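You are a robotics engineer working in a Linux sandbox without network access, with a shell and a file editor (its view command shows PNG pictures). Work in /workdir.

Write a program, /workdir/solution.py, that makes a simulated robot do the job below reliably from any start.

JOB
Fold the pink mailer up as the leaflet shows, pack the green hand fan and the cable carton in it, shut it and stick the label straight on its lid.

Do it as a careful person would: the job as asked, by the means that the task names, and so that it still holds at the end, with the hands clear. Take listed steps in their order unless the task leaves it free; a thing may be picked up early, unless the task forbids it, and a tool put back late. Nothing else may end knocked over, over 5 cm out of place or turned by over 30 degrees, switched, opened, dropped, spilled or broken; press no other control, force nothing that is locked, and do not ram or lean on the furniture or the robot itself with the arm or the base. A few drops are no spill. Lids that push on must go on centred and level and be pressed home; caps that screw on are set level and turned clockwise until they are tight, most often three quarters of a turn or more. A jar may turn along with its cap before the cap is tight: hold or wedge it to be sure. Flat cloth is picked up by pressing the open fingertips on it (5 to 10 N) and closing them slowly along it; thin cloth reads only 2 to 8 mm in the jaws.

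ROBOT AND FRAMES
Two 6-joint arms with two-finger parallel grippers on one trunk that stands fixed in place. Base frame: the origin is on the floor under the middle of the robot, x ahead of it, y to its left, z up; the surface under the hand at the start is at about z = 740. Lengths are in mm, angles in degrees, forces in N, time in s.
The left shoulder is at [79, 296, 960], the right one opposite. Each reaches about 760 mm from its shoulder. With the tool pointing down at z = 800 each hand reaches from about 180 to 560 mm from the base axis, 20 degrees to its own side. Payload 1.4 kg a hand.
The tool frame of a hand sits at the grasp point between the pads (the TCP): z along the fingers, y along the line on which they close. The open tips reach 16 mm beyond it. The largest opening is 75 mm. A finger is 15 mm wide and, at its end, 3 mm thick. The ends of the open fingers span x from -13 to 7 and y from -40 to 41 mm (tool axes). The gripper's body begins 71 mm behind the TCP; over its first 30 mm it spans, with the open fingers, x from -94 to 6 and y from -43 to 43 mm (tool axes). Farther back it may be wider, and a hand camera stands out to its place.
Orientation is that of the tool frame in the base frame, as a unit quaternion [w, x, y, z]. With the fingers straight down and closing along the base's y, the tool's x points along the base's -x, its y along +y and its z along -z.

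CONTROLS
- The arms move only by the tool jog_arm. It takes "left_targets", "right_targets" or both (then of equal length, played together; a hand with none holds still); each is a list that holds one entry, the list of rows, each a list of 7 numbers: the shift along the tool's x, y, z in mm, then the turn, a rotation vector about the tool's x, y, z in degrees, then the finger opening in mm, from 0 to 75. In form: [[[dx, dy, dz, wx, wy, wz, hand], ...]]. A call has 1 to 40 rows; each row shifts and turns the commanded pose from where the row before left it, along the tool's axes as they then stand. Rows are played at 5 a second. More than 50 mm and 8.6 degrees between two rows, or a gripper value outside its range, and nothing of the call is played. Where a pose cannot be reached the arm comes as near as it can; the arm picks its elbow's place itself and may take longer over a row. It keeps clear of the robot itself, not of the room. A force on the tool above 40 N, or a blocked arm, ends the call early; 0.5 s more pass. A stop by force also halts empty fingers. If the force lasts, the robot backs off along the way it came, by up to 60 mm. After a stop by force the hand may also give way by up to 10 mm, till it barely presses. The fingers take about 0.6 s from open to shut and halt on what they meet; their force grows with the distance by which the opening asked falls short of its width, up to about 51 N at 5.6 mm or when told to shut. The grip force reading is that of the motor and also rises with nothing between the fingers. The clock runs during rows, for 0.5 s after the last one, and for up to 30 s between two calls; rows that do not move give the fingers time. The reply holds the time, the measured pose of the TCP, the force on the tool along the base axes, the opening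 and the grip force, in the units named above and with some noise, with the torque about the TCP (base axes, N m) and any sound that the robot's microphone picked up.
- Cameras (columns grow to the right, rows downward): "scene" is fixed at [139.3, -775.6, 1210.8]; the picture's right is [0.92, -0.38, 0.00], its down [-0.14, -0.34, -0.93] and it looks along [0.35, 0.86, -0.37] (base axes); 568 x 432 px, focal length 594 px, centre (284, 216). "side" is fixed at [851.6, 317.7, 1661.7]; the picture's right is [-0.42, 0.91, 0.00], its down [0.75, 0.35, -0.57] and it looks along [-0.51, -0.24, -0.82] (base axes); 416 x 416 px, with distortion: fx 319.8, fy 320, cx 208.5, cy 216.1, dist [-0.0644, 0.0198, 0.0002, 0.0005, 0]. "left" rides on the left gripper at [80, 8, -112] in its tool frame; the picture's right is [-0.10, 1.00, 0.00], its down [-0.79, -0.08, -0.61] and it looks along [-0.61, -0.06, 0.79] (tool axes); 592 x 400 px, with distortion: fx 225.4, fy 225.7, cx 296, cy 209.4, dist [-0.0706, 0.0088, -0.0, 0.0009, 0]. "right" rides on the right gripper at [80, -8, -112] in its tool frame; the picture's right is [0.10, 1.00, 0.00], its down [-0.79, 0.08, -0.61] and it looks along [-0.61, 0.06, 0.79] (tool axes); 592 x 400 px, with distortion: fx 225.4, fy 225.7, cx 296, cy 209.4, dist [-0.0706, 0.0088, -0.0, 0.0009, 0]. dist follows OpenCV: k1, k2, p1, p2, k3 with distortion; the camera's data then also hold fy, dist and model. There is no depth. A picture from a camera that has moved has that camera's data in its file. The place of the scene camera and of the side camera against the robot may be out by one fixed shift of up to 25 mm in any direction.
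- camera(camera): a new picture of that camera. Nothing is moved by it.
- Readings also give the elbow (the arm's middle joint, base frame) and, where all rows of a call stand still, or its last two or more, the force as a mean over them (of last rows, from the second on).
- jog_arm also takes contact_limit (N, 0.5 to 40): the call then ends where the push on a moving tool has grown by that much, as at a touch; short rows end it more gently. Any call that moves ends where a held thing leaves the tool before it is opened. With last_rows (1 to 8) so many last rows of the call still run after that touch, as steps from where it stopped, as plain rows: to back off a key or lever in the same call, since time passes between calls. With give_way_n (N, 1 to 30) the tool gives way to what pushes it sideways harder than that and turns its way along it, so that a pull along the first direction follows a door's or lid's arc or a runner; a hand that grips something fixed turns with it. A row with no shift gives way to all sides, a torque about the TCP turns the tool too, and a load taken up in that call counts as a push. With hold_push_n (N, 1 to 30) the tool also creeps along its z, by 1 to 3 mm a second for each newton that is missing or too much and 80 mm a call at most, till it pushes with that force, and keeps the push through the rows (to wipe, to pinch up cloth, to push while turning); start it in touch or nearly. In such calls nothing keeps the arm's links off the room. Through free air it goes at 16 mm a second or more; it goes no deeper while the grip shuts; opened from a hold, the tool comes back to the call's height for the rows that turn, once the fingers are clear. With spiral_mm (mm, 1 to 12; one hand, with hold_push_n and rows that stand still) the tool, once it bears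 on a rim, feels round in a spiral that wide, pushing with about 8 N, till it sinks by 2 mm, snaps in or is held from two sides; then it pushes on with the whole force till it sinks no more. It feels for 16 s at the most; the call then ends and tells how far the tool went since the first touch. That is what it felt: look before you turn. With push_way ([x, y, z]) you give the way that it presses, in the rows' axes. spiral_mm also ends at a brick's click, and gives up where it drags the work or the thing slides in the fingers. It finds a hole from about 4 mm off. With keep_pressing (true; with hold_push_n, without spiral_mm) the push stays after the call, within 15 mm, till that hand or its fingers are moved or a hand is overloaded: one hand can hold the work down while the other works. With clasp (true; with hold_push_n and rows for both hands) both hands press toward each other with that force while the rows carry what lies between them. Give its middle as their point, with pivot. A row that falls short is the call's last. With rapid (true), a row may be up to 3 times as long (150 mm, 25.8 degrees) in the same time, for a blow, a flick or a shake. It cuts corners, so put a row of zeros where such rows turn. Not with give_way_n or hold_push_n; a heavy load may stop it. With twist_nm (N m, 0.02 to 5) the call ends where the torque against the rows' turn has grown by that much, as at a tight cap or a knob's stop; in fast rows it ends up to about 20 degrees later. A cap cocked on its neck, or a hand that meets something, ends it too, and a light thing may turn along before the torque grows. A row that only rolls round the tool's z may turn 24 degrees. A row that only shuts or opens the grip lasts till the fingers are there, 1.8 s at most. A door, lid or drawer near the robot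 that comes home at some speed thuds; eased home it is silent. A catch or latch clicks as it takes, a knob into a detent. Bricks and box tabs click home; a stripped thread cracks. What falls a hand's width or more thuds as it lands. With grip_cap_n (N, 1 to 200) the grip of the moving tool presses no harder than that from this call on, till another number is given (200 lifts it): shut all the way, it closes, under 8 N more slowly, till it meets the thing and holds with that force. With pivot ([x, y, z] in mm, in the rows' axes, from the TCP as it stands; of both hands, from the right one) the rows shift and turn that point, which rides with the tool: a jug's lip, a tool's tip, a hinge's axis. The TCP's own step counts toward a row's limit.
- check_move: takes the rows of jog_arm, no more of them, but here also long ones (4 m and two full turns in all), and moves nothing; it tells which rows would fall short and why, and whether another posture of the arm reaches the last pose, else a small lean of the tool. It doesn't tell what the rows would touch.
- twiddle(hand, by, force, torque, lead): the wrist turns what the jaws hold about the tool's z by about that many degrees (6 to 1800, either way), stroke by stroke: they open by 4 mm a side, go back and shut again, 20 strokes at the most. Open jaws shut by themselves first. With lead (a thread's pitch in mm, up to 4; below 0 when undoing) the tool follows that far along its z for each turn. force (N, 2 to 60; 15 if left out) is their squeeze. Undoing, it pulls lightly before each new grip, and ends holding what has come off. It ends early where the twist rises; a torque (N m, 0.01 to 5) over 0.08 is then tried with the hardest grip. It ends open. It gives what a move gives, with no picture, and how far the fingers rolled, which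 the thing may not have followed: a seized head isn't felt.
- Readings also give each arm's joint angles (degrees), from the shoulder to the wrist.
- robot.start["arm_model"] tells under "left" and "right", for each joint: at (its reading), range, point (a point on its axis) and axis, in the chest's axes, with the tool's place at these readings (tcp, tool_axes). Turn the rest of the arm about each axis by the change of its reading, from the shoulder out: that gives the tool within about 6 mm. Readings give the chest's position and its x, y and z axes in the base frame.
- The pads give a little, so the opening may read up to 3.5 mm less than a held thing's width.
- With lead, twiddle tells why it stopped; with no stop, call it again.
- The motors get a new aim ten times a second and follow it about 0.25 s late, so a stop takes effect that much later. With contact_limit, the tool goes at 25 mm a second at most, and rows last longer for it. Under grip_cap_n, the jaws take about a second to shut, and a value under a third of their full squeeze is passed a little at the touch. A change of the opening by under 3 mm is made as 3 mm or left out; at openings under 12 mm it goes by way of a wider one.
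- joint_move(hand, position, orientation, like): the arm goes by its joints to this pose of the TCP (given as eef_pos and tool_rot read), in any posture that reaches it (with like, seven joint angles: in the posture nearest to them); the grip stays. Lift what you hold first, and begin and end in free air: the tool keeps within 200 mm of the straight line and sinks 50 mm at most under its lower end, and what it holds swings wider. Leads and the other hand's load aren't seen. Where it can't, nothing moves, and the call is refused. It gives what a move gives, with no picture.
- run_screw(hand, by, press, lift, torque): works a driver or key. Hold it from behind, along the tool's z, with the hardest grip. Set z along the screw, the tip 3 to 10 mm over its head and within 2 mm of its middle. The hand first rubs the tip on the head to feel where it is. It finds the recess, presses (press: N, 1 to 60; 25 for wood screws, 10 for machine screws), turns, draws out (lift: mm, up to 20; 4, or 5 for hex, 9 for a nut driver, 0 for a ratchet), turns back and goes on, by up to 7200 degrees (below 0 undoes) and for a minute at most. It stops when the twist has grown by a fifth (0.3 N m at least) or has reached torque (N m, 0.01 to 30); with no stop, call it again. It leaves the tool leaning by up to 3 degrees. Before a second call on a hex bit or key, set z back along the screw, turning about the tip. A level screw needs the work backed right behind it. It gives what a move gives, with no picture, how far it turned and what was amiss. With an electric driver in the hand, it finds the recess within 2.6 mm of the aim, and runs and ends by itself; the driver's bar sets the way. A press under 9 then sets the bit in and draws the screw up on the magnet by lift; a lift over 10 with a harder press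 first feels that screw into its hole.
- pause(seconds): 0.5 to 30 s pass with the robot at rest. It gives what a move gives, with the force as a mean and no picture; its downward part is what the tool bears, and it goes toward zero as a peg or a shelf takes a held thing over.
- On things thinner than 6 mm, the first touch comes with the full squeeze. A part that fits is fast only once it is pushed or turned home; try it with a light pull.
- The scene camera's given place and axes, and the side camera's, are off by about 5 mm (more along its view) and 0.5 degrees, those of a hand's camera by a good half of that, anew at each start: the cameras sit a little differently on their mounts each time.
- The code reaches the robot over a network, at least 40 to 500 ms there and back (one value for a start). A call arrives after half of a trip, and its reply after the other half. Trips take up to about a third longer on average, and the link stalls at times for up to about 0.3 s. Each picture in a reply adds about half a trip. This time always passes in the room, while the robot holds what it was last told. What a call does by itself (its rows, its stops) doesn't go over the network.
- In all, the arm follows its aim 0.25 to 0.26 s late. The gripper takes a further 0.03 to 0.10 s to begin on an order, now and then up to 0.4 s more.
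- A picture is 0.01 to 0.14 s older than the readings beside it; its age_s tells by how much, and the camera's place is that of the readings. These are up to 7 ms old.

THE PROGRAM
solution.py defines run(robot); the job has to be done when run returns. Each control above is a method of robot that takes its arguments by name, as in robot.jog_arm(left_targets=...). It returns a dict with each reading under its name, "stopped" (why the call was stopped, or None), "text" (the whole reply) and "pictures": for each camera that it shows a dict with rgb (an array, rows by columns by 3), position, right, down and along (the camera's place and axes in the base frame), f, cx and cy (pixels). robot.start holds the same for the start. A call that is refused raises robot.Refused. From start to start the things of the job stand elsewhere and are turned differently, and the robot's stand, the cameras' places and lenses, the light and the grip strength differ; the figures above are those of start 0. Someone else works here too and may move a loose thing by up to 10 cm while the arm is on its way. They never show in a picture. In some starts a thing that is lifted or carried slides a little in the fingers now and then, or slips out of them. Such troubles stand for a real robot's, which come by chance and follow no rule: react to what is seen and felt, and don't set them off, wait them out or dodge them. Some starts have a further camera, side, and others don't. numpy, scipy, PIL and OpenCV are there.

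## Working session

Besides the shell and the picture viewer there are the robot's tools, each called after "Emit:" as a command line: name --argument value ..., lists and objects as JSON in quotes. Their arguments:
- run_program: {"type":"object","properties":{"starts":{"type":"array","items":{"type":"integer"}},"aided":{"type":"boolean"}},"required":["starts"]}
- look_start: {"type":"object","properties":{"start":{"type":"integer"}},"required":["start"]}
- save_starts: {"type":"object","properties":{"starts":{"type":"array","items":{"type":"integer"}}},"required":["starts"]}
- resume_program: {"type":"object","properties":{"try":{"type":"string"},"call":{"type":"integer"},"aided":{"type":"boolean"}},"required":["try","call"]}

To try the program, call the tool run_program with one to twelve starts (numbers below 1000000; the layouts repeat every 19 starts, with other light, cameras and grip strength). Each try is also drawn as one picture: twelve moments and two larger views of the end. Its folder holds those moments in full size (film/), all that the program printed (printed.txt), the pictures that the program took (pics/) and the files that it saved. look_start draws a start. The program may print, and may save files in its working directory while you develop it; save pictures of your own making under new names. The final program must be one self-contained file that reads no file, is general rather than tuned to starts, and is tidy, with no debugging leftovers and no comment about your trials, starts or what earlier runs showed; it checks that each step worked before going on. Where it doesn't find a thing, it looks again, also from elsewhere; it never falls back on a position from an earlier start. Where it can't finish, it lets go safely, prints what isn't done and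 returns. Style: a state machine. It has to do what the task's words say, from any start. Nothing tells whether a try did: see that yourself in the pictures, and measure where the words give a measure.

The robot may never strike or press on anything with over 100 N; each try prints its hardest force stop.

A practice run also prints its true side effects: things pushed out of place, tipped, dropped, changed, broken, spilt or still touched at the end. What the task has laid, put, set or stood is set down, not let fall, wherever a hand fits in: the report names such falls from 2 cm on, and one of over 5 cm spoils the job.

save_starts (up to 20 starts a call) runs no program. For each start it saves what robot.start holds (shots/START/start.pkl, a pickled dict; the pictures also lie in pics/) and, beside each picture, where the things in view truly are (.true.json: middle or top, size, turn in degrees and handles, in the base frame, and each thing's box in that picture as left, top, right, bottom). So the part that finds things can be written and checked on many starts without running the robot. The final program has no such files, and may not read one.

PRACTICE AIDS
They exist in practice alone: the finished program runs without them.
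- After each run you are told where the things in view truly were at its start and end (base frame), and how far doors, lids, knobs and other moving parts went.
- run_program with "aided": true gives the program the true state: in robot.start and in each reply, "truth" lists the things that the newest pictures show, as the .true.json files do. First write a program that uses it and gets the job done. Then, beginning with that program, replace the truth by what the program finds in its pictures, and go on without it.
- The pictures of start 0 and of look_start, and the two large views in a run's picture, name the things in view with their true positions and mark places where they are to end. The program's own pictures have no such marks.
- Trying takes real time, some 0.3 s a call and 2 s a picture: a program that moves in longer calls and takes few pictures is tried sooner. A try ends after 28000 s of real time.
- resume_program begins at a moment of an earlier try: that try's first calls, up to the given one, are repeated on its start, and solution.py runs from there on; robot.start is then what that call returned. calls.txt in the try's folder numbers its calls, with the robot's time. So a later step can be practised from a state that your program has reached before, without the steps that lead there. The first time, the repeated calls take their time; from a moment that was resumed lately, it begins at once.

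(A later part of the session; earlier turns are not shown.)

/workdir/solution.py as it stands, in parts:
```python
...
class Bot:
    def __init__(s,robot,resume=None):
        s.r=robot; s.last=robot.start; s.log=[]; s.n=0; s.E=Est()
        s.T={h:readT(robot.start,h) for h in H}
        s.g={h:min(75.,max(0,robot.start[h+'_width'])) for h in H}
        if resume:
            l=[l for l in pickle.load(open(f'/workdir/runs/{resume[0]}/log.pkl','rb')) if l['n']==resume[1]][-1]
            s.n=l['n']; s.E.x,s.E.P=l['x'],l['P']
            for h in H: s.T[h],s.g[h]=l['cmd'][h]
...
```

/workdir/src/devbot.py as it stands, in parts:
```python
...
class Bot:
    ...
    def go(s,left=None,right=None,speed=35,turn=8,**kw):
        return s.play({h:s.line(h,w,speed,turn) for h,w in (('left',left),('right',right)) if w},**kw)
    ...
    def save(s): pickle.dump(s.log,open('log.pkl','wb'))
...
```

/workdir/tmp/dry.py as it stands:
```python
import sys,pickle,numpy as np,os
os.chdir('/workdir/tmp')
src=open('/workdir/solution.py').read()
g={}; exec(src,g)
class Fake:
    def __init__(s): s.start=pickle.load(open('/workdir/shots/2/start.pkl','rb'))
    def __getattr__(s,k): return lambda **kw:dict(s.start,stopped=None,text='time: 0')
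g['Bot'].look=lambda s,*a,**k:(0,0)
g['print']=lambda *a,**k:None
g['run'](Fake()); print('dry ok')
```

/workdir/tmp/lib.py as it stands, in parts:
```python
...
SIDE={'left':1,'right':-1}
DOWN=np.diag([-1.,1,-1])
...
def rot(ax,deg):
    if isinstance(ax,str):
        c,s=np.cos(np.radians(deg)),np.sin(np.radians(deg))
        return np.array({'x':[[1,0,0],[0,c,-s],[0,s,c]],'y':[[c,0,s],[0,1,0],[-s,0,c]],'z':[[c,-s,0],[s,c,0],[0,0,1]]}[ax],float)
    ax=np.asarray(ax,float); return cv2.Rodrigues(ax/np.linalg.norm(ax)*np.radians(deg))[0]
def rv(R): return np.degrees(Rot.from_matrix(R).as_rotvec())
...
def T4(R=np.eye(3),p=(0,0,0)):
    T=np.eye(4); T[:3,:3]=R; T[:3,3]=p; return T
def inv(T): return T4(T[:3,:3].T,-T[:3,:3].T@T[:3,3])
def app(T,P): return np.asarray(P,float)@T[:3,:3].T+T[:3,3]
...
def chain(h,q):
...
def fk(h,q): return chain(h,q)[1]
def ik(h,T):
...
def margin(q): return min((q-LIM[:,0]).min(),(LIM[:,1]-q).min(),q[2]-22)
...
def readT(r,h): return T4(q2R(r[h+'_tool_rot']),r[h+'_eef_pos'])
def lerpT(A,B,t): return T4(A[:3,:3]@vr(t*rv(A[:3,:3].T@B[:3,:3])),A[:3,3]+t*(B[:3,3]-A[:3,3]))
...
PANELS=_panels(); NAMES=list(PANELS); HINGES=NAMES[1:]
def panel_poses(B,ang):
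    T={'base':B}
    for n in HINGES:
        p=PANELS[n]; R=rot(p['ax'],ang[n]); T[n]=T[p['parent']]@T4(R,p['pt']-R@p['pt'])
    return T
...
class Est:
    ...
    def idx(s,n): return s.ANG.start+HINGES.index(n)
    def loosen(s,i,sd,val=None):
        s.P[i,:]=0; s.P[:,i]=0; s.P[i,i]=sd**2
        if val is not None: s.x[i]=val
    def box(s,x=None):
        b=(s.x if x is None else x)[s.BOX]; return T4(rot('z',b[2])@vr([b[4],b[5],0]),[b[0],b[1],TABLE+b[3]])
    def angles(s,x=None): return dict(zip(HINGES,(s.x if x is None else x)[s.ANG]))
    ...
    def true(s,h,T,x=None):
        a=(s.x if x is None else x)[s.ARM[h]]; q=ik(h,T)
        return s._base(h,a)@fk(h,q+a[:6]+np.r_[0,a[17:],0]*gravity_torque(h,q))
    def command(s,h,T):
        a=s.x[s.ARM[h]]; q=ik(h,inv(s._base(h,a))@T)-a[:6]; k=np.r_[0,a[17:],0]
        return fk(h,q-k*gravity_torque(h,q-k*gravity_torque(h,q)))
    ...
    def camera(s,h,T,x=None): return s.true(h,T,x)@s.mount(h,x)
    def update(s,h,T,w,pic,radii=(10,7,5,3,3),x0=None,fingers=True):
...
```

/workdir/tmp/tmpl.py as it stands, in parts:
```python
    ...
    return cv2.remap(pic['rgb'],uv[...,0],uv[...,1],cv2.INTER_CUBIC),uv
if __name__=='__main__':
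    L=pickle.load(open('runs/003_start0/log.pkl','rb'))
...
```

View /workdir/tmp/a.png

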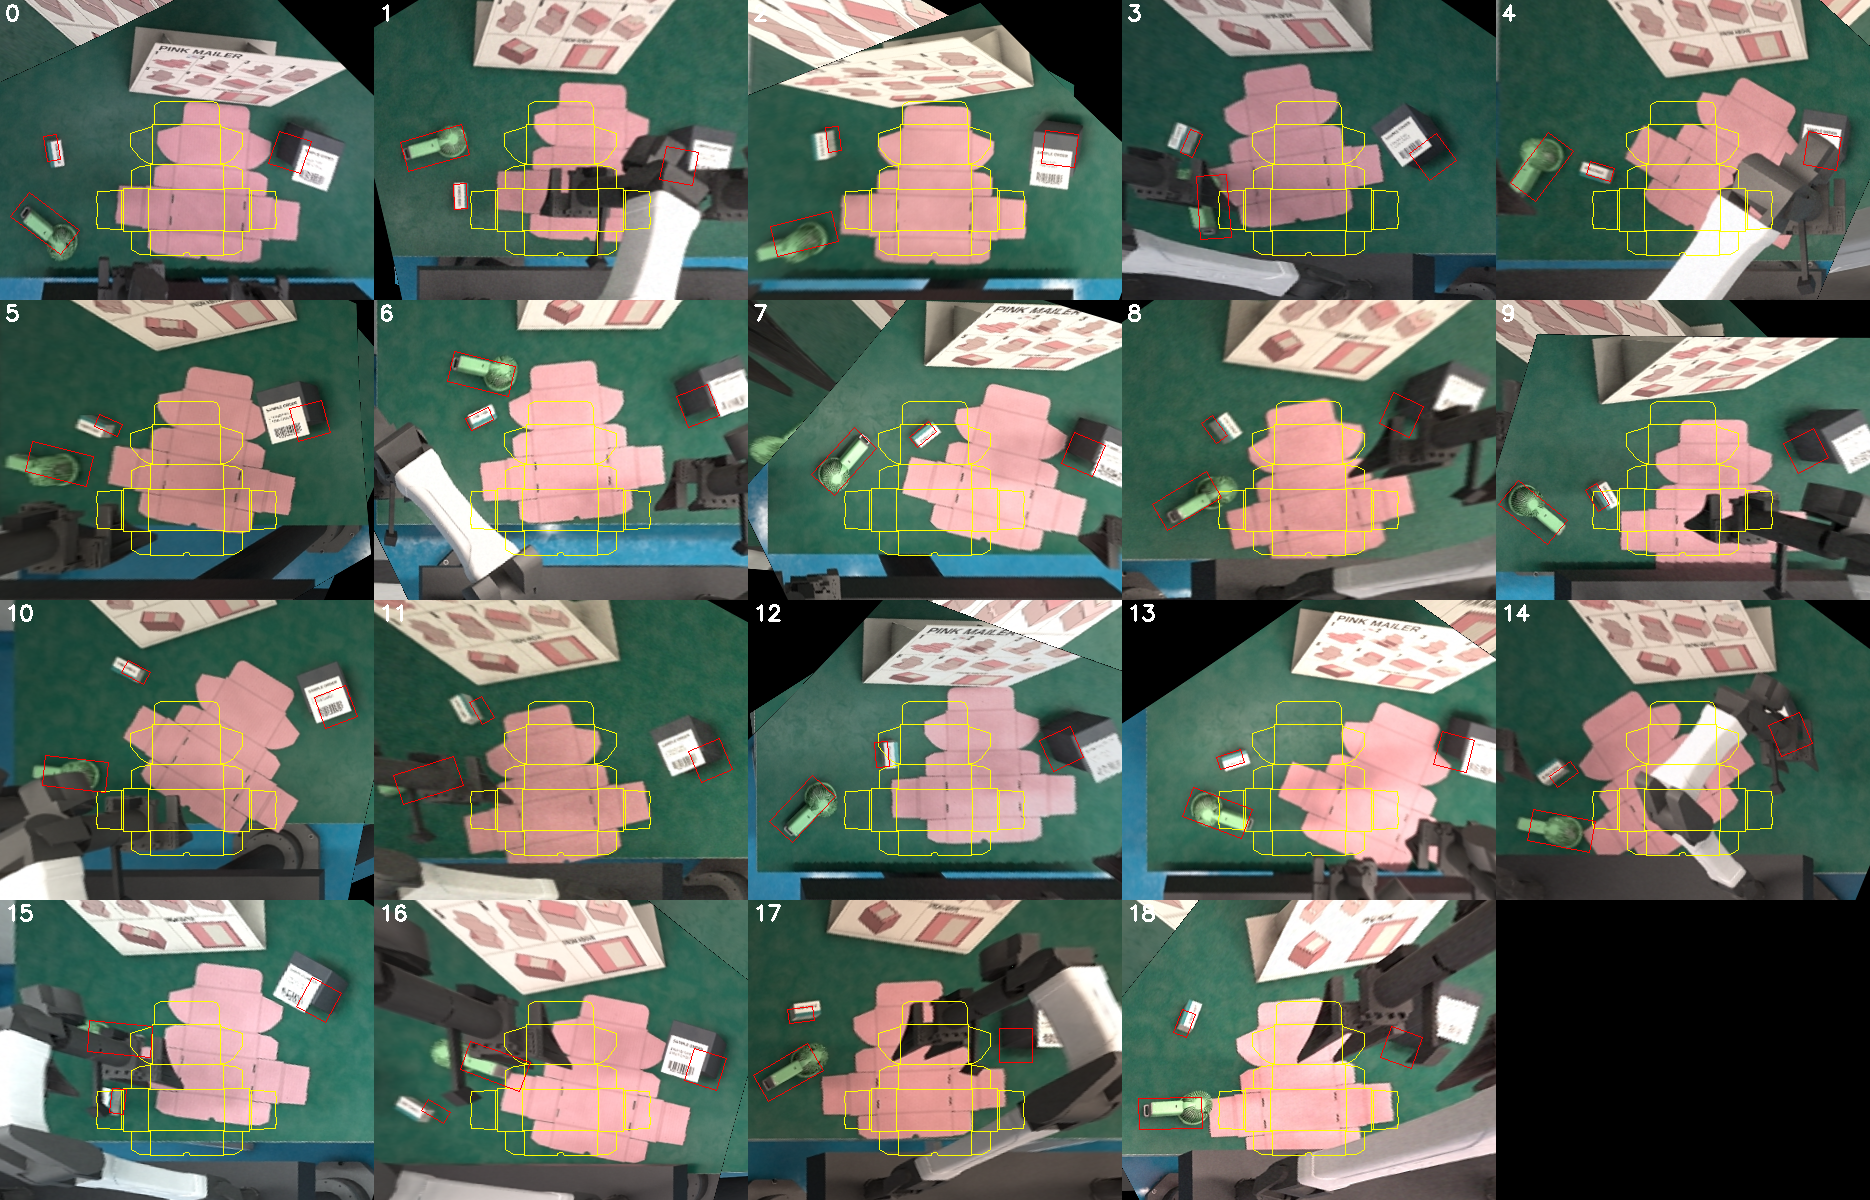

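```bash
cd /workdir
cat > tmp/shape.py <<'EOF'
from lib import *
from scipy.spatial import cKDTree, ConvexHull
def hullpts(V,step):
    V=np.array(V,float); h=ConvexHull(V); out=[]
    for s in h.simplices:
        a,b,c=V[s]; n=int(np.ceil(max(np.linalg.norm(b-a),np.linalg.norm(c-a),np.linalg.norm(c-b))/step))
        out+=[a+(b-a)*i/n+(c-a)*j/n for i in range(n+1) for j in range(n+1-i)]
    out=np.array(out); _,k=np.unique(np.round(out/step*1.2),axis=0,return_index=True); return np.r_[V,out[k]]
def boxv(x,y,z): return [(a,b,c) for a in x for b in y for c in z]
def cyl(p,q,r,n=12):
    p,q=np.array(p,float),np.array(q,float); d=(q-p)/np.linalg.norm(q-p); u=np.cross(d,[.3,.5,.81]); u/=np.linalg.norm(u); v=np.cross(d,u)
    return [e+r*(np.cos(a)*u+np.sin(a)*v) for e in (p,q) for a in np.arange(n)*2*np.pi/n]
FING=[boxv((-8,7),(0,3),(16,))+boxv((-33,7),(0,6.6),(-14,)), boxv((-33,7),(0,6.6),(-14,))+boxv((-68,7),(0,18),(-42,)), boxv((-68,7),(0,18),(-42,))+boxv((-95,7),(0,25),(-52,-60))]
PARTS={'rail':(5,boxv((-95,7),(-46,46),(-57,-82))),'barrel':(5,cyl((-44,0,-82),(-44,0,-195),29)),'boom':(5,boxv((-15,80),(-5,5),(-116,-126))),'cam':(5,[np.array(v)@rot('y',38)+[87,0,-121] for v in boxv((-12,12),(-20,20),(-12,12))]),
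 'yawm':(3,cyl((-35,0,74.4),(-97,0,74.4),30)),'pitch':(3,cyl((0,-35,0),(0,35,0),32)+boxv((-60,-30),(-25,25),(60,))),'fore':(2,cyl((-60,0,40),(-60,0,215),36)),'upper':(1,cyl((0,0,0),(0,0,264),42))}
PP={k:hullpts(v,7) for k,(j,v) in PARTS.items()}; FP=[hullpts(v,3.5) for v in FING]
def arm_parts(h,q,w,T=None,verts=False):
    ch,Tq=chain(h,q); D=np.eye(4) if T is None else T@inv(Tq); out={}
    for k,(j,v) in PARTS.items(): out[k]=app(D@(Tq if j==5 else T4(ch[j][2],ch[j][0])),v if verts else PP[k])
    for s in (1,-1):
        for i in range(3): out[f'f{"+" if s>0 else "-"}{i}']=app(D@Tq,(np.array(FING[i] if verts else FP[i])+[0,w/2,0])*[1,s,1])
    return out
def box_dist(P,lo,hi):
    d=np.maximum(np.array(lo)-P,P-np.array(hi)); return np.linalg.norm(np.maximum(d,0),axis=1)+np.minimum(d.max(1),0)
def pair_dist(A,B):
    kb=list(B); t=cKDTree(np.vstack([B[k] for k in kb])); ib=np.repeat(np.arange(len(kb)),[len(B[k]) for k in kb]); best=(1e9,'','')
    for k,P in A.items():
        d,i=t.query(P,distance_upper_bound=120); j=d.argmin()
        if d[j]<best[0]: best=(d[j],k,kb[ib[i[j]]])
    return best
EOF
cat > src/e6.py <<'EOF'
def run(robot):
    import re
    b=Bot(robot,('005_start2',9)); rng=np.random.default_rng(0); out=[]
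    try:
        b.go(right=[(T4(DOWN,[400,-300,950]),0)],left=[(T4(DOWN,[400,300,950]),0)],quiet=True)
        def rows(h,Ts,g):
            T=b.T[h]; o=[]
            for U in Ts: D=inv(T)@U; o.append([*map(float,D[:3,3]),*map(float,rv(D[:3,:3])),g]); T=U
            return [o]
        def rnd(h): return rot('x',-SIDE[h]*rng.uniform(-10,60))@rot('y',-rng.uniform(-15,35))@rot('z',rng.uniform(-120,120))@DOWN
        ok=lambda h,A,B:all(margin(ik(h,lerpT(A,B,t)))>2 for t in np.linspace(0,1,8))
        while len(out)<90:
            R=rnd('right'); y,z=rng.uniform(-350,0),rng.uniform(745,900); A,B=T4(R,[430,y,z]),T4(R,[130,y,z]); g=float(rng.choice([0,75]))
            if not ok('right',b.T['right'],A) or not ok('right',A,lerpT(A,B,.8)): continue
            out.append(dict(kind='plate',A=A,B=B,g=g,text=robot.check_move(right_targets=rows('right',[A,B],g))['text']))
        while len(out)<240:
            R=rnd('right'); x,z=rng.uniform(330,480),rng.uniform(760,850); A,B=T4(R,[x,-220,z]),T4(R,[x,120,z]); Lf=T4(rnd('left'),[400,100,760]); g=float(rng.choice([0,75]))
            if not ok('right',b.T['right'],A) or not ok('right',A,lerpT(A,B,.9)) or not ok('left',b.T['left'],Lf): continue
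            out.append(dict(kind='arm',A=A,B=B,L=Lf,g=g,text=robot.check_move(right_targets=rows('right',[A,B],g),left_targets=rows('left',[Lf,Lf],0))['text']))
        pickle.dump((out,b.E.x),open('probe.pkl','wb'))
    finally: b.save()
EOF
cat src/kin.py src/est.py src/devbot.py src/e6.py > solution.py; python3 tmp/dry.py
```

```text
dry ok
```

Emit:
resume_program --try "runs/005_start2" --call 9 --aided true

```text
start 2: the program ran to its end; ended at 89 s after 241 calls; force stops 0; side effects: none; picture: runs/013_start2/film.png
truly, at the start (base frame, mm): pink mailer middle [318.0, -10.0, 741.0], turned -92.0 degrees; green hand fan middle [248.0, 391.0, 761.0], turned -166.0 degrees; pink mailer inside top [322.0, -10.0, 743.0], turned -92.0 degrees; cable carton middle [532.0, 304.0, 749.0], turned -173.0 degrees; label middle [503.0, -377.0, 815.0], turned -97.0 degrees; pink mailer left inner wall middle [325.0, 222.0, 741.0], turned to 0.0 degrees (shut 90.0, open 0.0); pink mailer left wall top middle [324.0, 182.0, 741.0], turned to 0.0 degrees (shut 90.0, open 0.0); pink mailer left outer wall middle [322.0, 141.0, 741.0], turned to 0.0 degrees (shut 90.0, open 0.0); pink mailer left back ear middle [420.0, 125.0, 741.0], turned to 0.0 degrees (shut 90.0, open 0.0); pink mailer right front ear middle [216.0, -144.0, 741.0], turned to -0.0 degrees (shut 90.0, open 0.0); pink mailer right outer wall middle [313.0, -160.0, 741.0], turned to -0.0 degrees (shut 90.0, open 0.0); pink mailer left front ear middle [224.0, 131.0, 741.0], turned to -0.0 degrees (shut 90.0, open 0.0); pink mailer front wall middle [219.0, -7.0, 741.0], turned to 0.0 degrees (shut 90.0, open 0.0); pink mailer right wall top middle [312.0, -201.0, 741.0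], turned to 0.0 degrees (shut 90.0, open 0.0); pink mailer right back ear middle [412.0, -150.0, 741.0], turned to 0.0 degrees (shut 90.0, open 0.0); pink mailer right inner wall middle [311.0, -242.0, 741.0], turned to 0.0 degrees (shut 90.0, open 0.0)
truly, at the end (base frame, mm): pink mailer middle [318.0, -10.0, 741.0], turned -92.0 degrees; green hand fan middle [248.0, 391.0, 761.0], turned -166.0 degrees; pink mailer inside top [322.0, -10.0, 743.0], turned -92.0 degrees; cable carton middle [532.0, 304.0, 749.0], turned -173.0 degrees; label middle [503.0, -377.0, 815.0], turned -97.0 degrees; pink mailer right inner wall middle [311.0, -242.0, 741.0], turned to 0.0 degrees (shut 90.0, open 0.0); label feeder middle [536.0, -382.0, 777.0], turned -97.0 degrees; pink mailer left inner wall middle [325.0, 222.0, 741.0], turned to 0.0 degrees (shut 90.0, open 0.0); pink mailer right wall top middle [312.0, -201.0, 741.0], turned to 0.0 degrees (shut 90.0, open 0.0); pink mailer left wall top middle [324.0, 182.0, 741.0], turned to 0.0 degrees (shut 90.0, open 0.0); pink mailer right back ear middle [412.0, -150.0, 741.0], turned to 0.0 degrees (shut 90.0, open 0.0); pink mailer right outer wall middle [313.0, -160.0, 741.0], turned to -0.0 degrees (shut 90.0, open 0.0); pink mailer left outer wall middle [322.0, 141.0, 741.0], turned to 0.0 degrees (shut 90.0, open 0.0); pink mailer left back ear middle [420.0, 125.0, 741.0], turned to 0.0 degrees (shut 90.0, open 0.0); pink mailer right lid wing middle [510.0, -145.0, 741.0], turned to 0.0 degrees (shut 90.0, open 0.0); pink mailer left lid wing middle [518.0, 115.0, 741.0], turned to 0.0 degrees (shut 90.0, open 0.0)
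truly, parts that move: pink mailer left inner wall turns from 90 (shut) to 0 (open) degrees: 0 at the start, 0 to 0 on the way, 0 at the end; pink mailer left wall top turns from 90 (shut) to 0 (open) degrees: 0 at the start, 0 to 0 on the way, 0 at the end; pink mailer left outer wall turns from 90 (shut) to 0 (open) degrees: 0 at the start, 0 to 0 on the way, 0 at the end; pink mailer left back ear turns from 90 (shut) to 0 (open) degrees: 0 at the start, 0 to 0 on the way, 0 at the end; pink mailer right front ear turns from 90 (shut) to 0 (open) degrees: -0 at the start, -0 to -0 on the way, -0 at the end; pink mailer right outer wall turns from 90 (shut) to 0 (open) degrees: -0 at the start, -0 to -0 on the way, -0 at the end; pink mailer left front ear turns from 90 (shut) to 0 (open) degrees: -0 at the start, -0 to -0 on the way, -0 at the end; pink mailer front wall turns from 90 (shut) to 0 (open) degrees: 0 at the start, 0 to 0 on the way, 0 at the end
```

```bash
cd /workdir/tmp; cat > probe.py <<'EOF'
from shape import *
import re,collections
out,x=pickle.load(open('/workdir/runs/013_start2/probe.pkl','rb')); E=Est(); E.x=x
print(collections.Counter(re.sub(r'[\d.]+','#',o['text'])[:150] for o in out).most_common(8))
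res=collections.defaultdict(list)
for o in out:
    m=re.search(r'right hand would fall short: row 2 \(row 2: the arm would meet ([^;]*); short by ([\d.]+)',o['text'])
    if not m: continue
    L=np.linalg.norm(o['A'][:3,3]-o['B'][:3,3]); T=lerpT(o['A'],o['B'],1-float(m[2])/L); r=[]
    for f in (lambda h,T:T,E.true):
        A=arm_parts('right',ik('right',T),o['g'],f('right',T))
        if o['kind']=='plate': r.append(min((box_dist(P,(-200,-450,870),(150,450,920)).min(),k,'') for k,P in A.items()))
        else: r.append(pair_dist(A,arm_parts('left',ik('left',o['L']),0,f('left',o['L']))))
    res[o['kind'],r[0][1][:2] if r[0][1][1] in '+-' else r[0][1],r[0][2]].append((r[0][0],r[1][0],o['g']))
for k in sorted(res):
    v=np.array(res[k]); print(k,len(v),'read',np.sort(v[:,0]).round()[:14].astype(int),'true %.0f+-%.0f'%(v[:,1].mean(),v[:,1].std()))
EOF
python3 probe.py
```

```text
[("right hand would fall short: row # (row #: the arm would meet the robot's body; short by # mm and # degrees; no clear posture reaches the last pose fr", 85), ('every row is in reach', 70), ('right hand would fall short: row # (row #: the arm would meet the other arm; short by # mm and # degrees; another posture of the arm reaches the last ', 66), ('right hand would fall short: row # (row #: the arm would meet the other arm; short by # mm and # degrees; no clear posture reaches the last pose from ', 10), ("right hand would fall short: row # (row #: the arm can't take that pose from this posture; short by # mm and # degrees; no clear posture reaches the l", 4), ('right hand would fall short: row # (row #: joint # at its end (# is at the shoulder); short by # mm and # degrees; no clear posture reaches the last p', 2), ('right hand would fall short: row # (row #: the arm is stretched; short by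 # mm and # degrees; no clear posture reaches the last pose from here; it doe', 2), ('right hand would fall short: row # (row #: joint #, # at its end (# is at the shoulder); short by # mm and # degrees; no clear posture reaches the las', 1)]
('arm', 'barrel', 'cam') 2 read [0 0] true 1+-0
('arm', 'cam', 'cam') 1 read [1] true 1+-0
('arm', 'cam', 'rail') 1 read [0] true 0+-0
('arm', 'cam', 'yawm') 3 read [1 1 1] true 1+-0
('arm', 'f+', 'barrel') 3 read [0 0 0] true 1+-0
('arm', 'f+', 'boom') 2 read [0 1] true 0+-0
('arm', 'f+', 'cam') 1 read [0] true 1+-0
('arm', 'f+', 'f+1') 1 read [0] true 0+-0
('arm', 'f+', 'f+2') 7 read [0 0 0 0 0 1 1] true 1+-1
('arm', 'f+', 'f-2') 10 read [0 0 0 0 0 0 0 0 0 0] true 0+-0
('arm', 'f+', 'rail') 12 read [0 0 0 0 0 0 1 1 1 1 2 3] true 1+-1
('arm', 'f+', 'yawm') 1 read [0] true 0+-0
('arm', 'f-', 'barrel') 1 read [0] true 0+-0
('arm', 'f-', 'boom') 2 read [0 1] true 1+-0
('arm', 'f-', 'cam') 1 read [0] true 1+-0
('arm', 'f-', 'f+2') 1 read [0] true 0+-0
('arm', 'f-', 'f-1') 1 read [0] true 0+-0
('arm', 'f-', 'f-2') 2 read [0 0] true 0+-0
('arm', 'f-', 'rail') 3 read [0 0 1] true 0+-0
('arm', 'f-', 'yawm') 1 read [1] true 2+-0
('arm', 'rail', 'f+2') 1 read [0] true 0+-0
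('arm', 'rail', 'f-2') 1 read [0] true 0+-0
('arm', 'rail', 'rail') 5 read [0 0 1 1 1] true 1+-0
('arm', 'rail', 'yawm') 4 read [1 1 2 2] true 2+-1
('arm', 'yawm', 'cam') 2 read [0 1] true 1+-0
('arm', 'yawm', 'fore') 1 read [1] true 1+-0
('arm', 'yawm', 'pitch') 5 read [ 1  2  5 11 12] true 2+-0
('arm', 'yawm', 'yawm') 1 read [3] true 0+-0
('plate', 'barrel', '') 4 read [-25  -7  -5  24] true -6+-15
('plate', 'cam', '') 39 read [-25 -25 -25 -25 -25 -25 -25 -25 -25 -25 -25 -25 -25 -25] true -14+-13
('plate', 'f+', '') 10 read [-25 -25 -25 -25 -25 -25 -21 -16 -12   5] true -22+-7
('plate', 'f-', '') 10 read [-25 -25 -24 -20 -17 -17 -13  -9  -6   9] true -21+-6
('plate', 'rail', '') 18 read [-25 -25 -25 -24 -24 -20  -7  -6  -6  -5   0   1   2   6] true -9+-16
('plate', 'upper', '') 4 read [ 6 14 16 27] true 22+-3
```

```bash
cd /workdir; sed -i "s/rows('right',\[A,B\],g))/rows('right',[lerpT(A,B,i\/39) for i in range(40)],g))/; s/rows('right',\[A,B\],g),left_targets=rows('left',\[Lf,Lf\],0)/rows('right',[lerpT(A,B,i\/39) for i in range(40)],g),left_targets=rows('left',[Lf]*40,0)/; s/len(out)<90/len(out)<70/; s/len(out)<240/len(out)<190/; s/T4(R,\[x,-220,z\]),T4(R,\[x,120,z\])/T4(R,[x,-130,z]),T4(R,[x,105,z])/; s/T4(R,\[430,y,z\]),T4(R,\[130,y,z\])/T4(R,[385,y,z]),T4(R,[150,y,z])/" src/e6.py; cat src/kin.py src/est.py src/devbot.py src/e6.py > solution.py; python3 tmp/dry.py
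cd tmp; python3 - <<'EOF'
s=open('probe.py').read()
s=s.replace("013_start2","014_start2").replace(r"""row 2 \(row 2: the arm would meet ([^;]*); short by ([\d.]+)""",r"""[^(]*\(row (\d+): the arm would meet ([^;]*); short by ([\d.]+)""").replace("if not m: continue","if not m or m[1]=='1': continue").replace("1-float(m[2])/L","(int(m[1])-1.5)/39").replace("print(collections","#")
open('probe.py','w').write(s)
EOF
```

```text
dry ok
```

Emit:
resume_program --try "runs/005_start2" --call 9 --aided true

```text
start 2: the program ran to its end; ended at 75 s after 191 calls; force stops 0; side effects: none; picture: runs/014_start2/film.png
truly, at the start (base frame, mm): pink mailer middle [318.0, -10.0, 741.0], turned -92.0 degrees; green hand fan middle [248.0, 391.0, 761.0], turned -166.0 degrees; pink mailer inside top [322.0, -10.0, 743.0], turned -92.0 degrees; cable carton middle [532.0, 304.0, 749.0], turned -173.0 degrees; label middle [503.0, -377.0, 815.0], turned -97.0 degrees; pink mailer left inner wall middle [325.0, 222.0, 741.0], turned to 0.0 degrees (shut 90.0, open 0.0); pink mailer left wall top middle [324.0, 182.0, 741.0], turned to 0.0 degrees (shut 90.0, open 0.0); pink mailer left outer wall middle [322.0, 141.0, 741.0], turned to 0.0 degrees (shut 90.0, open 0.0); pink mailer left back ear middle [420.0, 125.0, 741.0], turned to 0.0 degrees (shut 90.0, open 0.0); pink mailer right front ear middle [216.0, -144.0, 741.0], turned to -0.0 degrees (shut 90.0, open 0.0); pink mailer right outer wall middle [313.0, -160.0, 741.0], turned to -0.0 degrees (shut 90.0, open 0.0); pink mailer left front ear middle [224.0, 131.0, 741.0], turned to -0.0 degrees (shut 90.0, open 0.0); pink mailer front wall middle [219.0, -7.0, 741.0], turned to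 0.0 degrees (shut 90.0, open 0.0); pink mailer right wall top middle [312.0, -201.0, 741.0], turned to 0.0 degrees (shut 90.0, open 0.0); pink mailer right back ear middle [412.0, -150.0, 741.0], turned to 0.0 degrees (shut 90.0, open 0.0); pink mailer right inner wall middle [311.0, -242.0, 741.0], turned to 0.0 degrees (shut 90.0, open 0.0)
truly, at the end (base frame, mm): pink mailer middle [318.0, -10.0, 741.0], turned -92.0 degrees; green hand fan middle [248.0, 391.0, 761.0], turned -166.0 degrees; pink mailer inside top [322.0, -10.0, 743.0], turned -92.0 degrees; cable carton middle [532.0, 304.0, 749.0], turned -173.0 degrees; label middle [503.0, -377.0, 815.0], turned -97.0 degrees; pink mailer right inner wall middle [311.0, -242.0, 741.0], turned to 0.0 degrees (shut 90.0, open 0.0); label feeder middle [536.0, -382.0, 777.0], turned -97.0 degrees; pink mailer left inner wall middle [325.0, 222.0, 741.0], turned to 0.0 degrees (shut 90.0, open 0.0); pink mailer right wall top middle [312.0, -201.0, 741.0], turned to 0.0 degrees (shut 90.0, open 0.0); pink mailer left wall top middle [324.0, 182.0, 741.0], turned to 0.0 degrees (shut 90.0, open 0.0); pink mailer right back ear middle [412.0, -150.0, 741.0], turned to 0.0 degrees (shut 90.0, open 0.0); pink mailer right outer wall middle [313.0, -160.0, 741.0], turned to -0.0 degrees (shut 90.0, open 0.0); pink mailer left outer wall middle [322.0, 141.0, 741.0], turned to 0.0 degrees (shut 90.0, open 0.0); pink mailer left back ear middle [420.0, 125.0, 741.0], turned to 0.0 degrees (shut 90.0, open 0.0); pink mailer right lid wing middle [510.0, -145.0, 741.0], turned to 0.0 degrees (shut 90.0, open 0.0); pink mailer left lid wing middle [518.0, 115.0, 741.0], turned to 0.0 degrees (shut 90.0, open 0.0)
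truly, parts that move: pink mailer left inner wall turns from 90 (shut) to 0 (open) degrees: 0 at the start, 0 to 0 on the way, 0 at the end; pink mailer left wall top turns from 90 (shut) to 0 (open) degrees: 0 at the start, 0 to 0 on the way, 0 at the end; pink mailer left outer wall turns from 90 (shut) to 0 (open) degrees: 0 at the start, 0 to 0 on the way, 0 at the end; pink mailer left back ear turns from 90 (shut) to 0 (open) degrees: 0 at the start, 0 to 0 on the way, 0 at the end; pink mailer right front ear turns from 90 (shut) to 0 (open) degrees: -0 at the start, -0 to -0 on the way, -0 at the end; pink mailer right outer wall turns from 90 (shut) to 0 (open) degrees: -0 at the start, -0 to -0 on the way, -0 at the end; pink mailer left front ear turns from 90 (shut) to 0 (open) degrees: -0 at the start, -0 to -0 on the way, -0 at the end; pink mailer front wall turns from 90 (shut) to 0 (open) degrees: 0 at the start, 0 to 0 on the way, 0 at the end
```

```bash
cd /workdir/tmp; python3 probe.py
```

```text
('arm', 'barrel', 'cam') 1 read [1] true 1+-0
('arm', 'cam', 'yawm') 5 read [1 1 1 2 2] true 1+-1
('arm', 'f+', 'barrel') 3 read [0 0 1] true 0+-0
('arm', 'f+', 'boom') 1 read [0] true 1+-0
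('arm', 'f+', 'cam') 1 read [0] true 1+-0
('arm', 'f+', 'f+1') 3 read [0 0 0] true 0+-0
('arm', 'f+', 'f+2') 3 read [0 0 0] true 0+-0
('arm', 'f+', 'f-1') 4 read [0 0 0 0] true 0+-0
('arm', 'f+', 'f-2') 1 read [0] true 0+-0
('arm', 'f+', 'rail') 5 read [0 0 0 0 0] true 1+-1
('arm', 'f+', 'yawm') 7 read [0 0 1 1 1 1 1] true 1+-0
('arm', 'f-', 'barrel') 1 read [1] true 1+-0
('arm', 'f-', 'f+2') 1 read [0] true 0+-0
('arm', 'f-', 'rail') 5 read [0 0 0 0 2] true 1+-0
('arm', 'f-', 'yawm') 1 read [1] true 1+-0
('arm', 'rail', 'barrel') 3 read [0 1 3] true 1+-0
('arm', 'rail', 'boom') 1 read [0] true 1+-0
('arm', 'rail', 'f-2') 1 read [0] true 1+-0
('arm', 'rail', 'pitch') 2 read [1 1] true 1+-0
('arm', 'rail', 'rail') 5 read [0 0 1 1 1] true 1+-1
('arm', 'rail', 'yawm') 9 read [0 0 1 1 1 2 2 2 4] true 2+-2
('arm', 'yawm', 'pitch') 6 read [5 6 7 7 7 8] true 3+-4
('arm', 'yawm', 'yawm') 1 read [1] true 1+-0
('plate', 'barrel', '') 2 read [-7 -5] true -6+-1
('plate', 'cam', '') 31 read [-25 -25 -25 -25 -25 -25 -25 -25 -25 -25 -25 -25 -25 -25] true -15+-14
('plate', 'f+', '') 7 read [-25 -25 -25 -22 -14 -11   2] true -21+-7
('plate', 'f-', '') 7 read [-25 -22 -20 -17 -15 -12   5] true -21+-5
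('plate', 'rail', '') 15 read [-25 -24 -23 -16  -9  -6  -5  -2   0   4   4   5   6  11] true -7+-15
('plate', 'upper', '') 2 read [14 16] true 20+-6
```

```bash
cd /workdir
cat > tmp/view.py <<'EOF'
from shape import *
import sys
def faces_of(V):
    V=np.array(V,float); h=ConvexHull(V); return [V[s] for s in h.simplices]
def scene(B,ang,hands,extra=()):
    F=[]; Tp=panel_poses(B,ang)
    for n in NAMES:
        P=app(Tp[n],np.c_[PANELS[n]['poly'],np.full(len(PANELS[n]['poly']),1.5)]); F.append((P,(170,160,245),True))
    for h,(q,w,T) in hands.items():
        for k,V in arm_parts(h,q,w,T,True).items():
            if k!='upper': F+=[(f,(200,120,60) if h=='left' else (70,170,70),False) for f in faces_of(V)]
    for V in [boxv((50,150),(-450,450),(870,920)),*extra]: F+=[(f,(110,110,110),False) for f in faces_of(V)]
    return F
def render(F,B,az,el,c=(0,0,70),size=(400,330),sc=.75):
    d=-np.array([np.cos(np.radians(el))*np.cos(np.radians(az)),np.cos(np.radians(el))*np.sin(np.radians(az)),np.sin(np.radians(el))]); r=np.cross(d,[0,0,1]); r/=np.linalg.norm(r); R=np.c_[r,np.cross(d,r),d]
    W,Hh=size; im=np.full((Hh,W,3),235,np.uint8); Z=np.full((Hh,W),1e9)
    for P,col,edge in F:
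        Q=(app(inv(B),P)-c)@R*sc+[W/2,Hh/2,0]; n=np.cross(Q-Q.mean(0),np.roll(Q,-1,0)-Q.mean(0)).sum(0); n/=np.linalg.norm(n)+1e-9
        if Q[:,2].mean()<-230*sc and col==(110,110,110): continue
        lo=np.maximum(Q[:,:2].min(0).astype(int)-1,0); hi=np.minimum(Q[:,:2].max(0).astype(int)+2,size)
        if (hi<=lo).any(): continue
        m=np.zeros((hi-lo)[::-1],np.uint8); pts=np.int32((Q[:,:2]-lo)*16); cv2.fillPoly(m,[pts],1,shift=4)
        if edge: cv2.polylines(m,[pts],True,2,1,shift=4)
        x,y=np.meshgrid(np.arange(lo[0],hi[0]),np.arange(lo[1],hi[1])); z=np.clip(Q[0,2]-(n[0]*(x-Q[0,0])+n[1]*(y-Q[0,1]))/(n[2] if abs(n[2])>1e-3 else 1e-3),Q[:,2].min(),Q[:,2].max())-(m==2)*.8
        s=np.s_[lo[1]:hi[1],lo[0]:hi[0]]; k=(m>0)&(z<Z[s]); Z[s][k]=z[k]
        im[s][k]=np.array(col)*(.55+.45*abs(n@[.3,.5,.81])); im[s][k&(m==2)]=(40,20,90)
    return im
def sheet(ims,cols,f='/workdir/tmp/a.png'):
    ims=list(ims)
    while len(ims)%cols: ims.append(ims[0]*0)
    cv2.imwrite(f,np.vstack([np.hstack(ims[i:i+cols]) for i in range(0,len(ims),cols)]))
if __name__=='__main__':
    import glob
    L=pickle.load(open(glob.glob(f'/workdir/runs/{sys.argv[1]}*')[0]+'/log.pkl','rb')); ns=[int(a) for a in sys.argv[2].split(',')]
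    views=eval(sys.argv[3]); kw=eval('dict(%s)'%sys.argv[4]) if len(sys.argv)>4 else {}; E=Est(); ims=[]
    for v in views:
        for n in ns:
            l=[l for l in L if l['n']==n][-1]; E.x=l['x']; hands={}
            for h in H: T=readT(l['r'],h); hands[h]=(ik(h,T),l['r'][h+'_width'],E.true(h,T))
            im=render(scene(E.box(),l.get('ang',E.angles()),hands),E.box(),*v,**kw); cv2.putText(im,f"{n} {l['tag']}",(4,14),0,.5,(0,0,0),1); ims.append(im)
    sheet(ims,len(ns))
EOF
cat > src/dev2.py <<'EOF'
import copy,os,glob
TIP=np.array([0,0,16.])
def ori(z,x):
    z=np.array(z,float); z/=np.linalg.norm(z); x=np.array(x,float); x=x-z*(x@z); x/=np.linalg.norm(x); return np.c_[x,np.cross(z,x),z]
def lean(tail,deg,cam):
    "tool leaning by deg, its tail toward azimuth tail; camera toward azimuth cam when upright"
    return rot('z',tail)@rot('y',deg)@rot('z',cam-180-tail)@DOWN
def W(p,R,g=0,at=TIP): return T4(R,np.array(p,float)-R@np.array(at,float)),g
def sind(a): return np.sin(np.radians(a))
def cosd(a): return np.cos(np.radians(a))
class Bot:
    def __init__(s,robot,resume=None):
        s.r=robot; s.last=robot.start; s.log=[]; s.n=0; s.E=Est(); s.ang=s.E.angles(); s.tbox=None
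        s.T={h:readT(robot.start,h) for h in H}
        s.g={h:min(75.,max(0,robot.start[h+'_width'])) for h in H}
        if resume:
            l=[l for l in pickle.load(open(glob.glob(f'/workdir/runs/{resume[0]}*')[0]+'/log.pkl','rb')) if l['n']==resume[1]][-1]
            s.n=l['n']; s.E.x,s.E.P=l['x'],l['P']; s.ang=l.get('ang',s.ang); s.tbox=l.get('tbox')
            for h in H: s.T[h],s.g[h]=l['cmd'][h]
    def cmd(s,h,U): return s.E.command(h,s.E.box()@U)
    def pose(s,h): return inv(s.E.box())@s.E.true(h,s.T[h])
    def where(s,h,at=TIP): return app(inv(s.E.box())@s.E.true(h,readT(s.last,h)),at)
    def go(s,left=None,right=None,speed=35,turn=8,joint=False,**kw):
        ways={h:[(s.T[h],s.g[h])]+[(s.cmd(h,U),g) for U,g in w] for h,w in (('left',left),('right',right)) if w}
        paths={h:[] for h in ways}
        for k in range(max(map(len,ways.values()))-1):
            seg={h:(w[min(k,len(w)-1)][0],*w[min(k+1,len(w)-1)]) for h,w in ways.items()}
            f=lambda h,t:fk(h,ik(h,seg[h][0])*(1-t)+ik(h,seg[h][1])*t) if joint else lerpT(seg[h][0],seg[h][1],t)
            for n in range(1,300):
                Ts={h:[f(h,i/n) for i in range(n+1)] for h in ways}
                if all(np.linalg.norm(a[:3,3]-b[:3,3])<speed and np.linalg.norm(rv(a[:3,:3].T@b[:3,:3]))<turn for h in ways for a,b in zip(Ts[h],Ts[h][1:])): break
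            for h in ways: paths[h]+=[(T,seg[h][2]) for T in Ts[h][1:]]
        return s.play(paths,**kw)
    def play(s,paths,tag='',show=None,**kw):
        n=max(map(len,paths.values()))
        for i in range(0,n,40):
            rows={}
            for h,path in paths.items():
                rows[h]=[]
                for T,g in path[i:i+40]:
                    if margin(ik(h,T))<0: raise RuntimeError(f'LIMIT {tag} {h} {ik(h,T)}')
                    D=inv(s.T[h])@T; rows[h].append([*map(float,D[:3,3]),*map(float,rv(D[:3,:3])),float(g)]); s.T[h]=T; s.g[h]=g
                    if hasattr(s.r,'watch_row'): s.r.watch_row(s,tag)
            s.last=s.r.jog_arm(**{h+'_targets':[rows[h]] for h in rows},**kw); s.n+=1
            s.rec(tag)
            ex=[x for x in s.last['text'].split('\n') if ': ' in x and not x.startswith(('left_','right_','time','chest','left joints','right joints')) or ': ' not in x]
            if s.last['stopped'] or ex: print('  NOTE',s.n,s.last['stopped'],ex)
            if s.last['stopped']: break
        if show is not None:
            print('#%d'%s.n,tag,*[f"{h[0]}{s.where(h).round().astype(int)} e{(s.where(h)-app(s.pose(h),TIP)).round().astype(int)} F{np.array(s.last[h+'_ft_force']).round().astype(int)} w{s.last[h+'_width']:.0f}" for h in paths],*[f"{k}={s.ang[k]:.0f}" if k!='box' else s.tbox for k in show.split()])
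        return s.last
    def rec(s,tag,**kw):
        tr=s.truth(); s.ang={k:tr[k]['now'] if k in tr else s.ang[k] for k in HINGES}
        if 'box' in tr: s.tbox=[*tr['box']['centre'],tr['box']['yaw']+90,tr['box']['tilt']]
        s.log.append(dict(tag=tag,n=s.n,x=s.E.x.copy(),P=s.E.P.copy(),ang=s.ang,tbox=s.tbox,cmd={h:(s.T[h].copy(),s.g[h]) for h in H},r={k:v for k,v in s.last.items() if k!='pictures'},**kw))
    def pic(s,cam,tag=''):
        r=s.r.camera(camera=cam); s.n+=1; s.last=dict(s.last,truth=r.get('truth',[])); s.rec(tag,cam=cam,pic=r['pictures'][cam]); return r['pictures'][cam]
    def look(s,h,tag='',loose=None,**kw):
        pic=s.pic(h,tag); before=s.where(h)
        for k in HINGES: s.E.loosen(s.E.idx(k),.3,s.ang[k])
        if loose:
            for k in range(3): s.E.loosen(42+k,loose*[1,1,.3][k])
        out=s.E.update(h,readT(s.last,h),s.last[h+'_width'],pic,**kw); s.rec(tag)
        print('  look',h[0],out[0],'%.2f'%out[1],s.where(h)-before)
    def save(s): pickle.dump(s.log,open('log.pkl','wb'))
    def truth(s):
        sh={'left':'L','right':'R'}; out={}
        for t in s.last.get('truth',[]):
            w=t['name'].replace('pink mailer ','').split()
            k={'front ear':'fear','back ear':'bear','inner wall':'inner','outer wall':'outer','wall top':'top','lid wing':'wing'}.get(' '.join(w[1:]))
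            out[k+sh[w[0]] if k and w[0] in sh else {'pink':'box','green':'fan','cable':'carton'}.get(w[0],w[-1] if w[0]=='label' else w[0])]=t
        return out
EOF
cat > tmp/dry.py <<'EOF'
import sys,pickle,numpy as np,os
os.chdir('/workdir/tmp'); sys.path.insert(0,'.')
from shape import arm_parts,pair_dist,box_dist
g={}; exec(open('/workdir/solution.py').read(),g); ik=g['ik']; worst={}
class Fake:
    def __init__(s): s.start=pickle.load(open('/workdir/shots/2/start.pkl','rb')); s.k=0
    def watch_row(s,b,tag): pass
    def __getattr__(s,k): return lambda **kw:dict(s.start,stopped=None,text='time: 0')
play=g['Bot'].play
def play2(s,paths,tag='',**kw):
    n=max(map(len,paths.values())); w=worst.setdefault(tag,dict(lim=(99,),hand=(999,),plate=(999,),table=(999,)))
    for i in sorted({*range(0,n,3),n-1}):
        st={h:paths[h][i] if h in paths else (s.T[h],s.g[h]) for h in g['H']}
        A={h:arm_parts(h,ik(h,T),gg,s.E.true(h,T)) for h,(T,gg) in st.items()}
        w['hand']=min(w['hand'],pair_dist(A['left'],A['right']))
        for h in paths:
            q=ik(h,st[h][0]); w['lim']=min(w['lim'],(g['margin'](q),h[0],str(q.round())))
            w['plate']=min(w['plate'],*[(box_dist(P,(-200,-450,870),(150,450,920)).min(),h[0],k) for k,P in A[h].items() if k!='upper'])
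            w['table']=min(w['table'],*[(P[:,2].min()-740,h[0],k) for k,P in A[h].items() if k[-1]!='0'])
    return play(s,paths,tag=tag,**kw)
g['Bot'].play=play2; g['Bot'].look=lambda s,*a,**k:None; g['Bot'].save=lambda s:None
g['print']=lambda *a,**k:None
try: g['run'](Fake()); print('dry ok')
finally:
    for t,w in worst.items():
        bad=[f"{k} {v[0]:.0f} {' '.join(v[1:])}" for k,v in w.items() if v[0]<dict(lim=4,hand=15,plate=12,table=4)[k]]
        if bad: print(repr(t),'; '.join(bad))
EOF
cat > b.sh <<'EOF'
cd /workdir; cat src/kin.py src/est.py > tmp/lib.py; cat src/kin.py src/est.py src/dev2.py src/$1.py > solution.py; python3 tmp/dry.py 2>&1 | tail -12
EOF
cat > src/e7.py <<'EOF'
def run(robot):
    b=Bot(robot,('005',9))
    try:
        b.go(left=[W((110,200,50),lean(110,45,200),75)],right=[W((-10,-60,40),lean(-90,10,-90),0)],joint=True,tag='ready')
        b.look('left'); b.look('right')
        R=lean(90,14,180); at=(0,37.5,16)
        b.go(left=[W((98,176,20),R,75,at)],right=[W((-10,-60,4),lean(-90,10,-90)),W((-10,-60,-26),lean(-90,10,-90))],tag='hold',show='')
        b.look('left',loose=2); b.pic('scene')
        b.go(left=[W((98,173,0),R,75,at),W((98,167-18,-1),R,75,at)],speed=6,tag='push',show='box')
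        b.go(left=[W((98,110+57*cosd(a)-17,57*sind(a)+min(8,a)),R,75,at) for a in range(5,56,5)],speed=8,tag='lift',show='bearL back')
        b.go(left=[W((98,185,55),R,75,at),W((98,225,70),R,0)],speed=20,tag='off',show='bearL back')
        R=lean(115,50,205); S='bearL back lid wingL'
        b.go(left=[W((100,180,5),R)],tag='low',show=S)
        b.go(left=[W((112,135,4),R),W((116,112,3),R)],speed=8,tag='wedge',show=S)
        pt=lambda a,Y,r=55:(61.5+r*cosd(a),Y,3+r*sind(a))
        b.go(left=[W(pt(a,110),R) for a in (10,20,30)],speed=8,tag='30',show=S)
        b.go(left=[W(pt(a,110),R) for a in (40,50,60)],speed=8,tag='60',show=S)
        b.pic('scene')
        b.go(left=[W(pt(a,116),R) for a in (40,20,8)],speed=12,tag='dip',show=S)
    finally: b.save()
EOF
sh b.sh e7
```

```text
dry ok
'hold' table 2 r f-1
```

Emit:
resume_program --try "runs/005_start2" --call 9 --aided true

```text
start 2: the program crashed; ended at 11 s after 0 calls; force stops 0; side effects: none; picture: runs/015_start2/film.png
truly, at the start (base frame, mm): pink mailer middle [318.0, -10.0, 741.0], turned -92.0 degrees; green hand fan middle [248.0, 391.0, 761.0], turned -166.0 degrees; pink mailer inside top [322.0, -10.0, 743.0], turned -92.0 degrees; cable carton middle [532.0, 304.0, 749.0], turned -173.0 degrees; label middle [503.0, -377.0, 815.0], turned -97.0 degrees; pink mailer left inner wall middle [325.0, 222.0, 741.0], turned to 0.0 degrees (shut 90.0, open 0.0); pink mailer left wall top middle [324.0, 182.0, 741.0], turned to 0.0 degrees (shut 90.0, open 0.0); pink mailer left outer wall middle [322.0, 141.0, 741.0], turned to 0.0 degrees (shut 90.0, open 0.0); pink mailer left back ear middle [420.0, 125.0, 741.0], turned to 0.0 degrees (shut 90.0, open 0.0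); pink mailer right front ear middle [216.0, -144.0, 741.0], turned to -0.0 degrees (shut 90.0, open 0.0); pink mailer right outer wall middle [313.0, -160.0, 741.0], turned to -0.0 degrees (shut 90.0, open 0.0); pink mailer left front ear middle [224.0, 131.0, 741.0], turned to -0.0 degrees (shut 90.0, open 0.0); pink mailer front wall middle [219.0, -7.0, 741.0], turned to 0.0 degrees (shut 90.0, open 0.0); pink mailer right wall top middle [312.0, -201.0, 741.0], turned to 0.0 degrees (shut 90.0, open 0.0); pink mailer right back ear middle [412.0, -150.0, 741.0], turned to 0.0 degrees (shut 90.0, open 0.0); pink mailer right inner wall middle [311.0, -242.0, 741.0], turned to 0.0 degrees (shut 90.0, open 0.0)
truly, at the end (base frame, mm): pink mailer middle [318.0, -10.0, 741.0], turned -92.0 degrees; green hand fan middle [248.0, 391.0, 761.0], turned -166.0 degrees; pink mailer inside top [322.0, -10.0, 743.0], turned -92.0 degrees; cable carton middle [532.0, 304.0, 749.0], turned -173.0 degrees; label middle [503.0, -377.0, 815.0], turned -97.0 degrees; pink mailer left outer wall middle [322.0, 141.0, 741.0], turned to 0.0 degrees (shut 90.0, open 0.0); pink mailer right outer wall middle [313.0, -160.0, 741.0], turned to -0.0 degrees (shut 90.0, open 0.0); pink mailer left front ear middle [224.0, 131.0, 741.0], turned to -0.0 degrees (shut 90.0, open 0.0); pink mailer right front ear middle [216.0, -144.0, 741.0], turned to -0.0 degrees (shut 90.0, open 0.0); pink mailer left wall top middle [324.0, 182.0, 741.0], turned to 0.0 degrees (shut 90.0, open 0.0); pink mailer right wall top middle [312.0, -201.0, 741.0], turned to 0.0 degrees (shut 90.0, open 0.0); pink mailer left inner wall middle [325.0, 222.0, 741.0], turned to 0.0 degrees (shut 90.0, open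 0.0); pink mailer right inner wall middle [311.0, -242.0, 741.0], turned to 0.0 degrees (shut 90.0, open 0.0); pink mailer right back ear middle [412.0, -150.0, 741.0], turned to 0.0 degrees (shut 90.0, open 0.0); pink mailer left back ear middle [420.0, 125.0, 741.0], turned to 0.0 degrees (shut 90.0, open 0.0); pink mailer front wall middle [219.0, -7.0, 741.0], turned to 0.0 degrees (shut 90.0, open 0.0)
truly, parts that move: pink mailer left inner wall turns from 90 (shut) to 0 (open) degrees: 0 at the start, 0 to 0 on the way, 0 at the end; pink mailer left wall top turns from 90 (shut) to 0 (open) degrees: 0 at the start, 0 to 0 on the way, 0 at the end; pink mailer left outer wall turns from 90 (shut) to 0 (open) degrees: 0 at the start, 0 to 0 on the way, 0 at the end; pink mailer left back ear turns from 90 (shut) to 0 (open) degrees: 0 at the start, 0 to 0 on the way, 0 at the end; pink mailer right front ear turns from 90 (shut) to 0 (open) degrees: -0 at the start, -0 to -0 on the way, -0 at the end; pink mailer right outer wall turns from 90 (shut) to 0 (open) degrees: -0 at the start, -0 to -0 on the way, -0 at the end; pink mailer left front ear turns from 90 (shut) to 0 (open) degrees: -0 at the start, -0 to -0 on the way, -0 at the end; pink mailer front wall turns from 90 (shut) to 0 (open) degrees: 0 at the start, 0 to 0 on the way, 0 at the end
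Traceback (most recent call last):
  File "solution.py", line 288, in run
    b.go(left=[W((110,200,50),lean(110,45,200),75)],right=[W((-10,-60,40),lean(-90,10,-90),0)],joint=True,tag='ready')
    ~~~~^^^^^^^^^^^^^^^^^^^^^^^^^^^^^^^^^^^^^^^^^^^^^^^^^^^^^^^^^^^^^^^^^^^^^^^^^^^^^^^^^^^^^^^^^^^^^^^^^^^^^^^^^^^^^^
  File "solution.py", line 245, in go
    return s.play(paths,**kw)
           ~~~~~~^^^^^^^^^^^^
  File "solution.py", line 255, in play
    if hasattr(s.r,'watch_row'): s.r.watch_row(s,tag)
                                 ~~~~~~~~~~~~~^^^^^^^
TypeError: Robot.__getattr__.<locals>.call() takes 0 positional arguments but 2 were given
```

```bash
cd /workdir; sed -i "/watch_row/d" src/dev2.py; sh b.sh e7
```

```text
dry ok
'hold' table 2 r f-1
```

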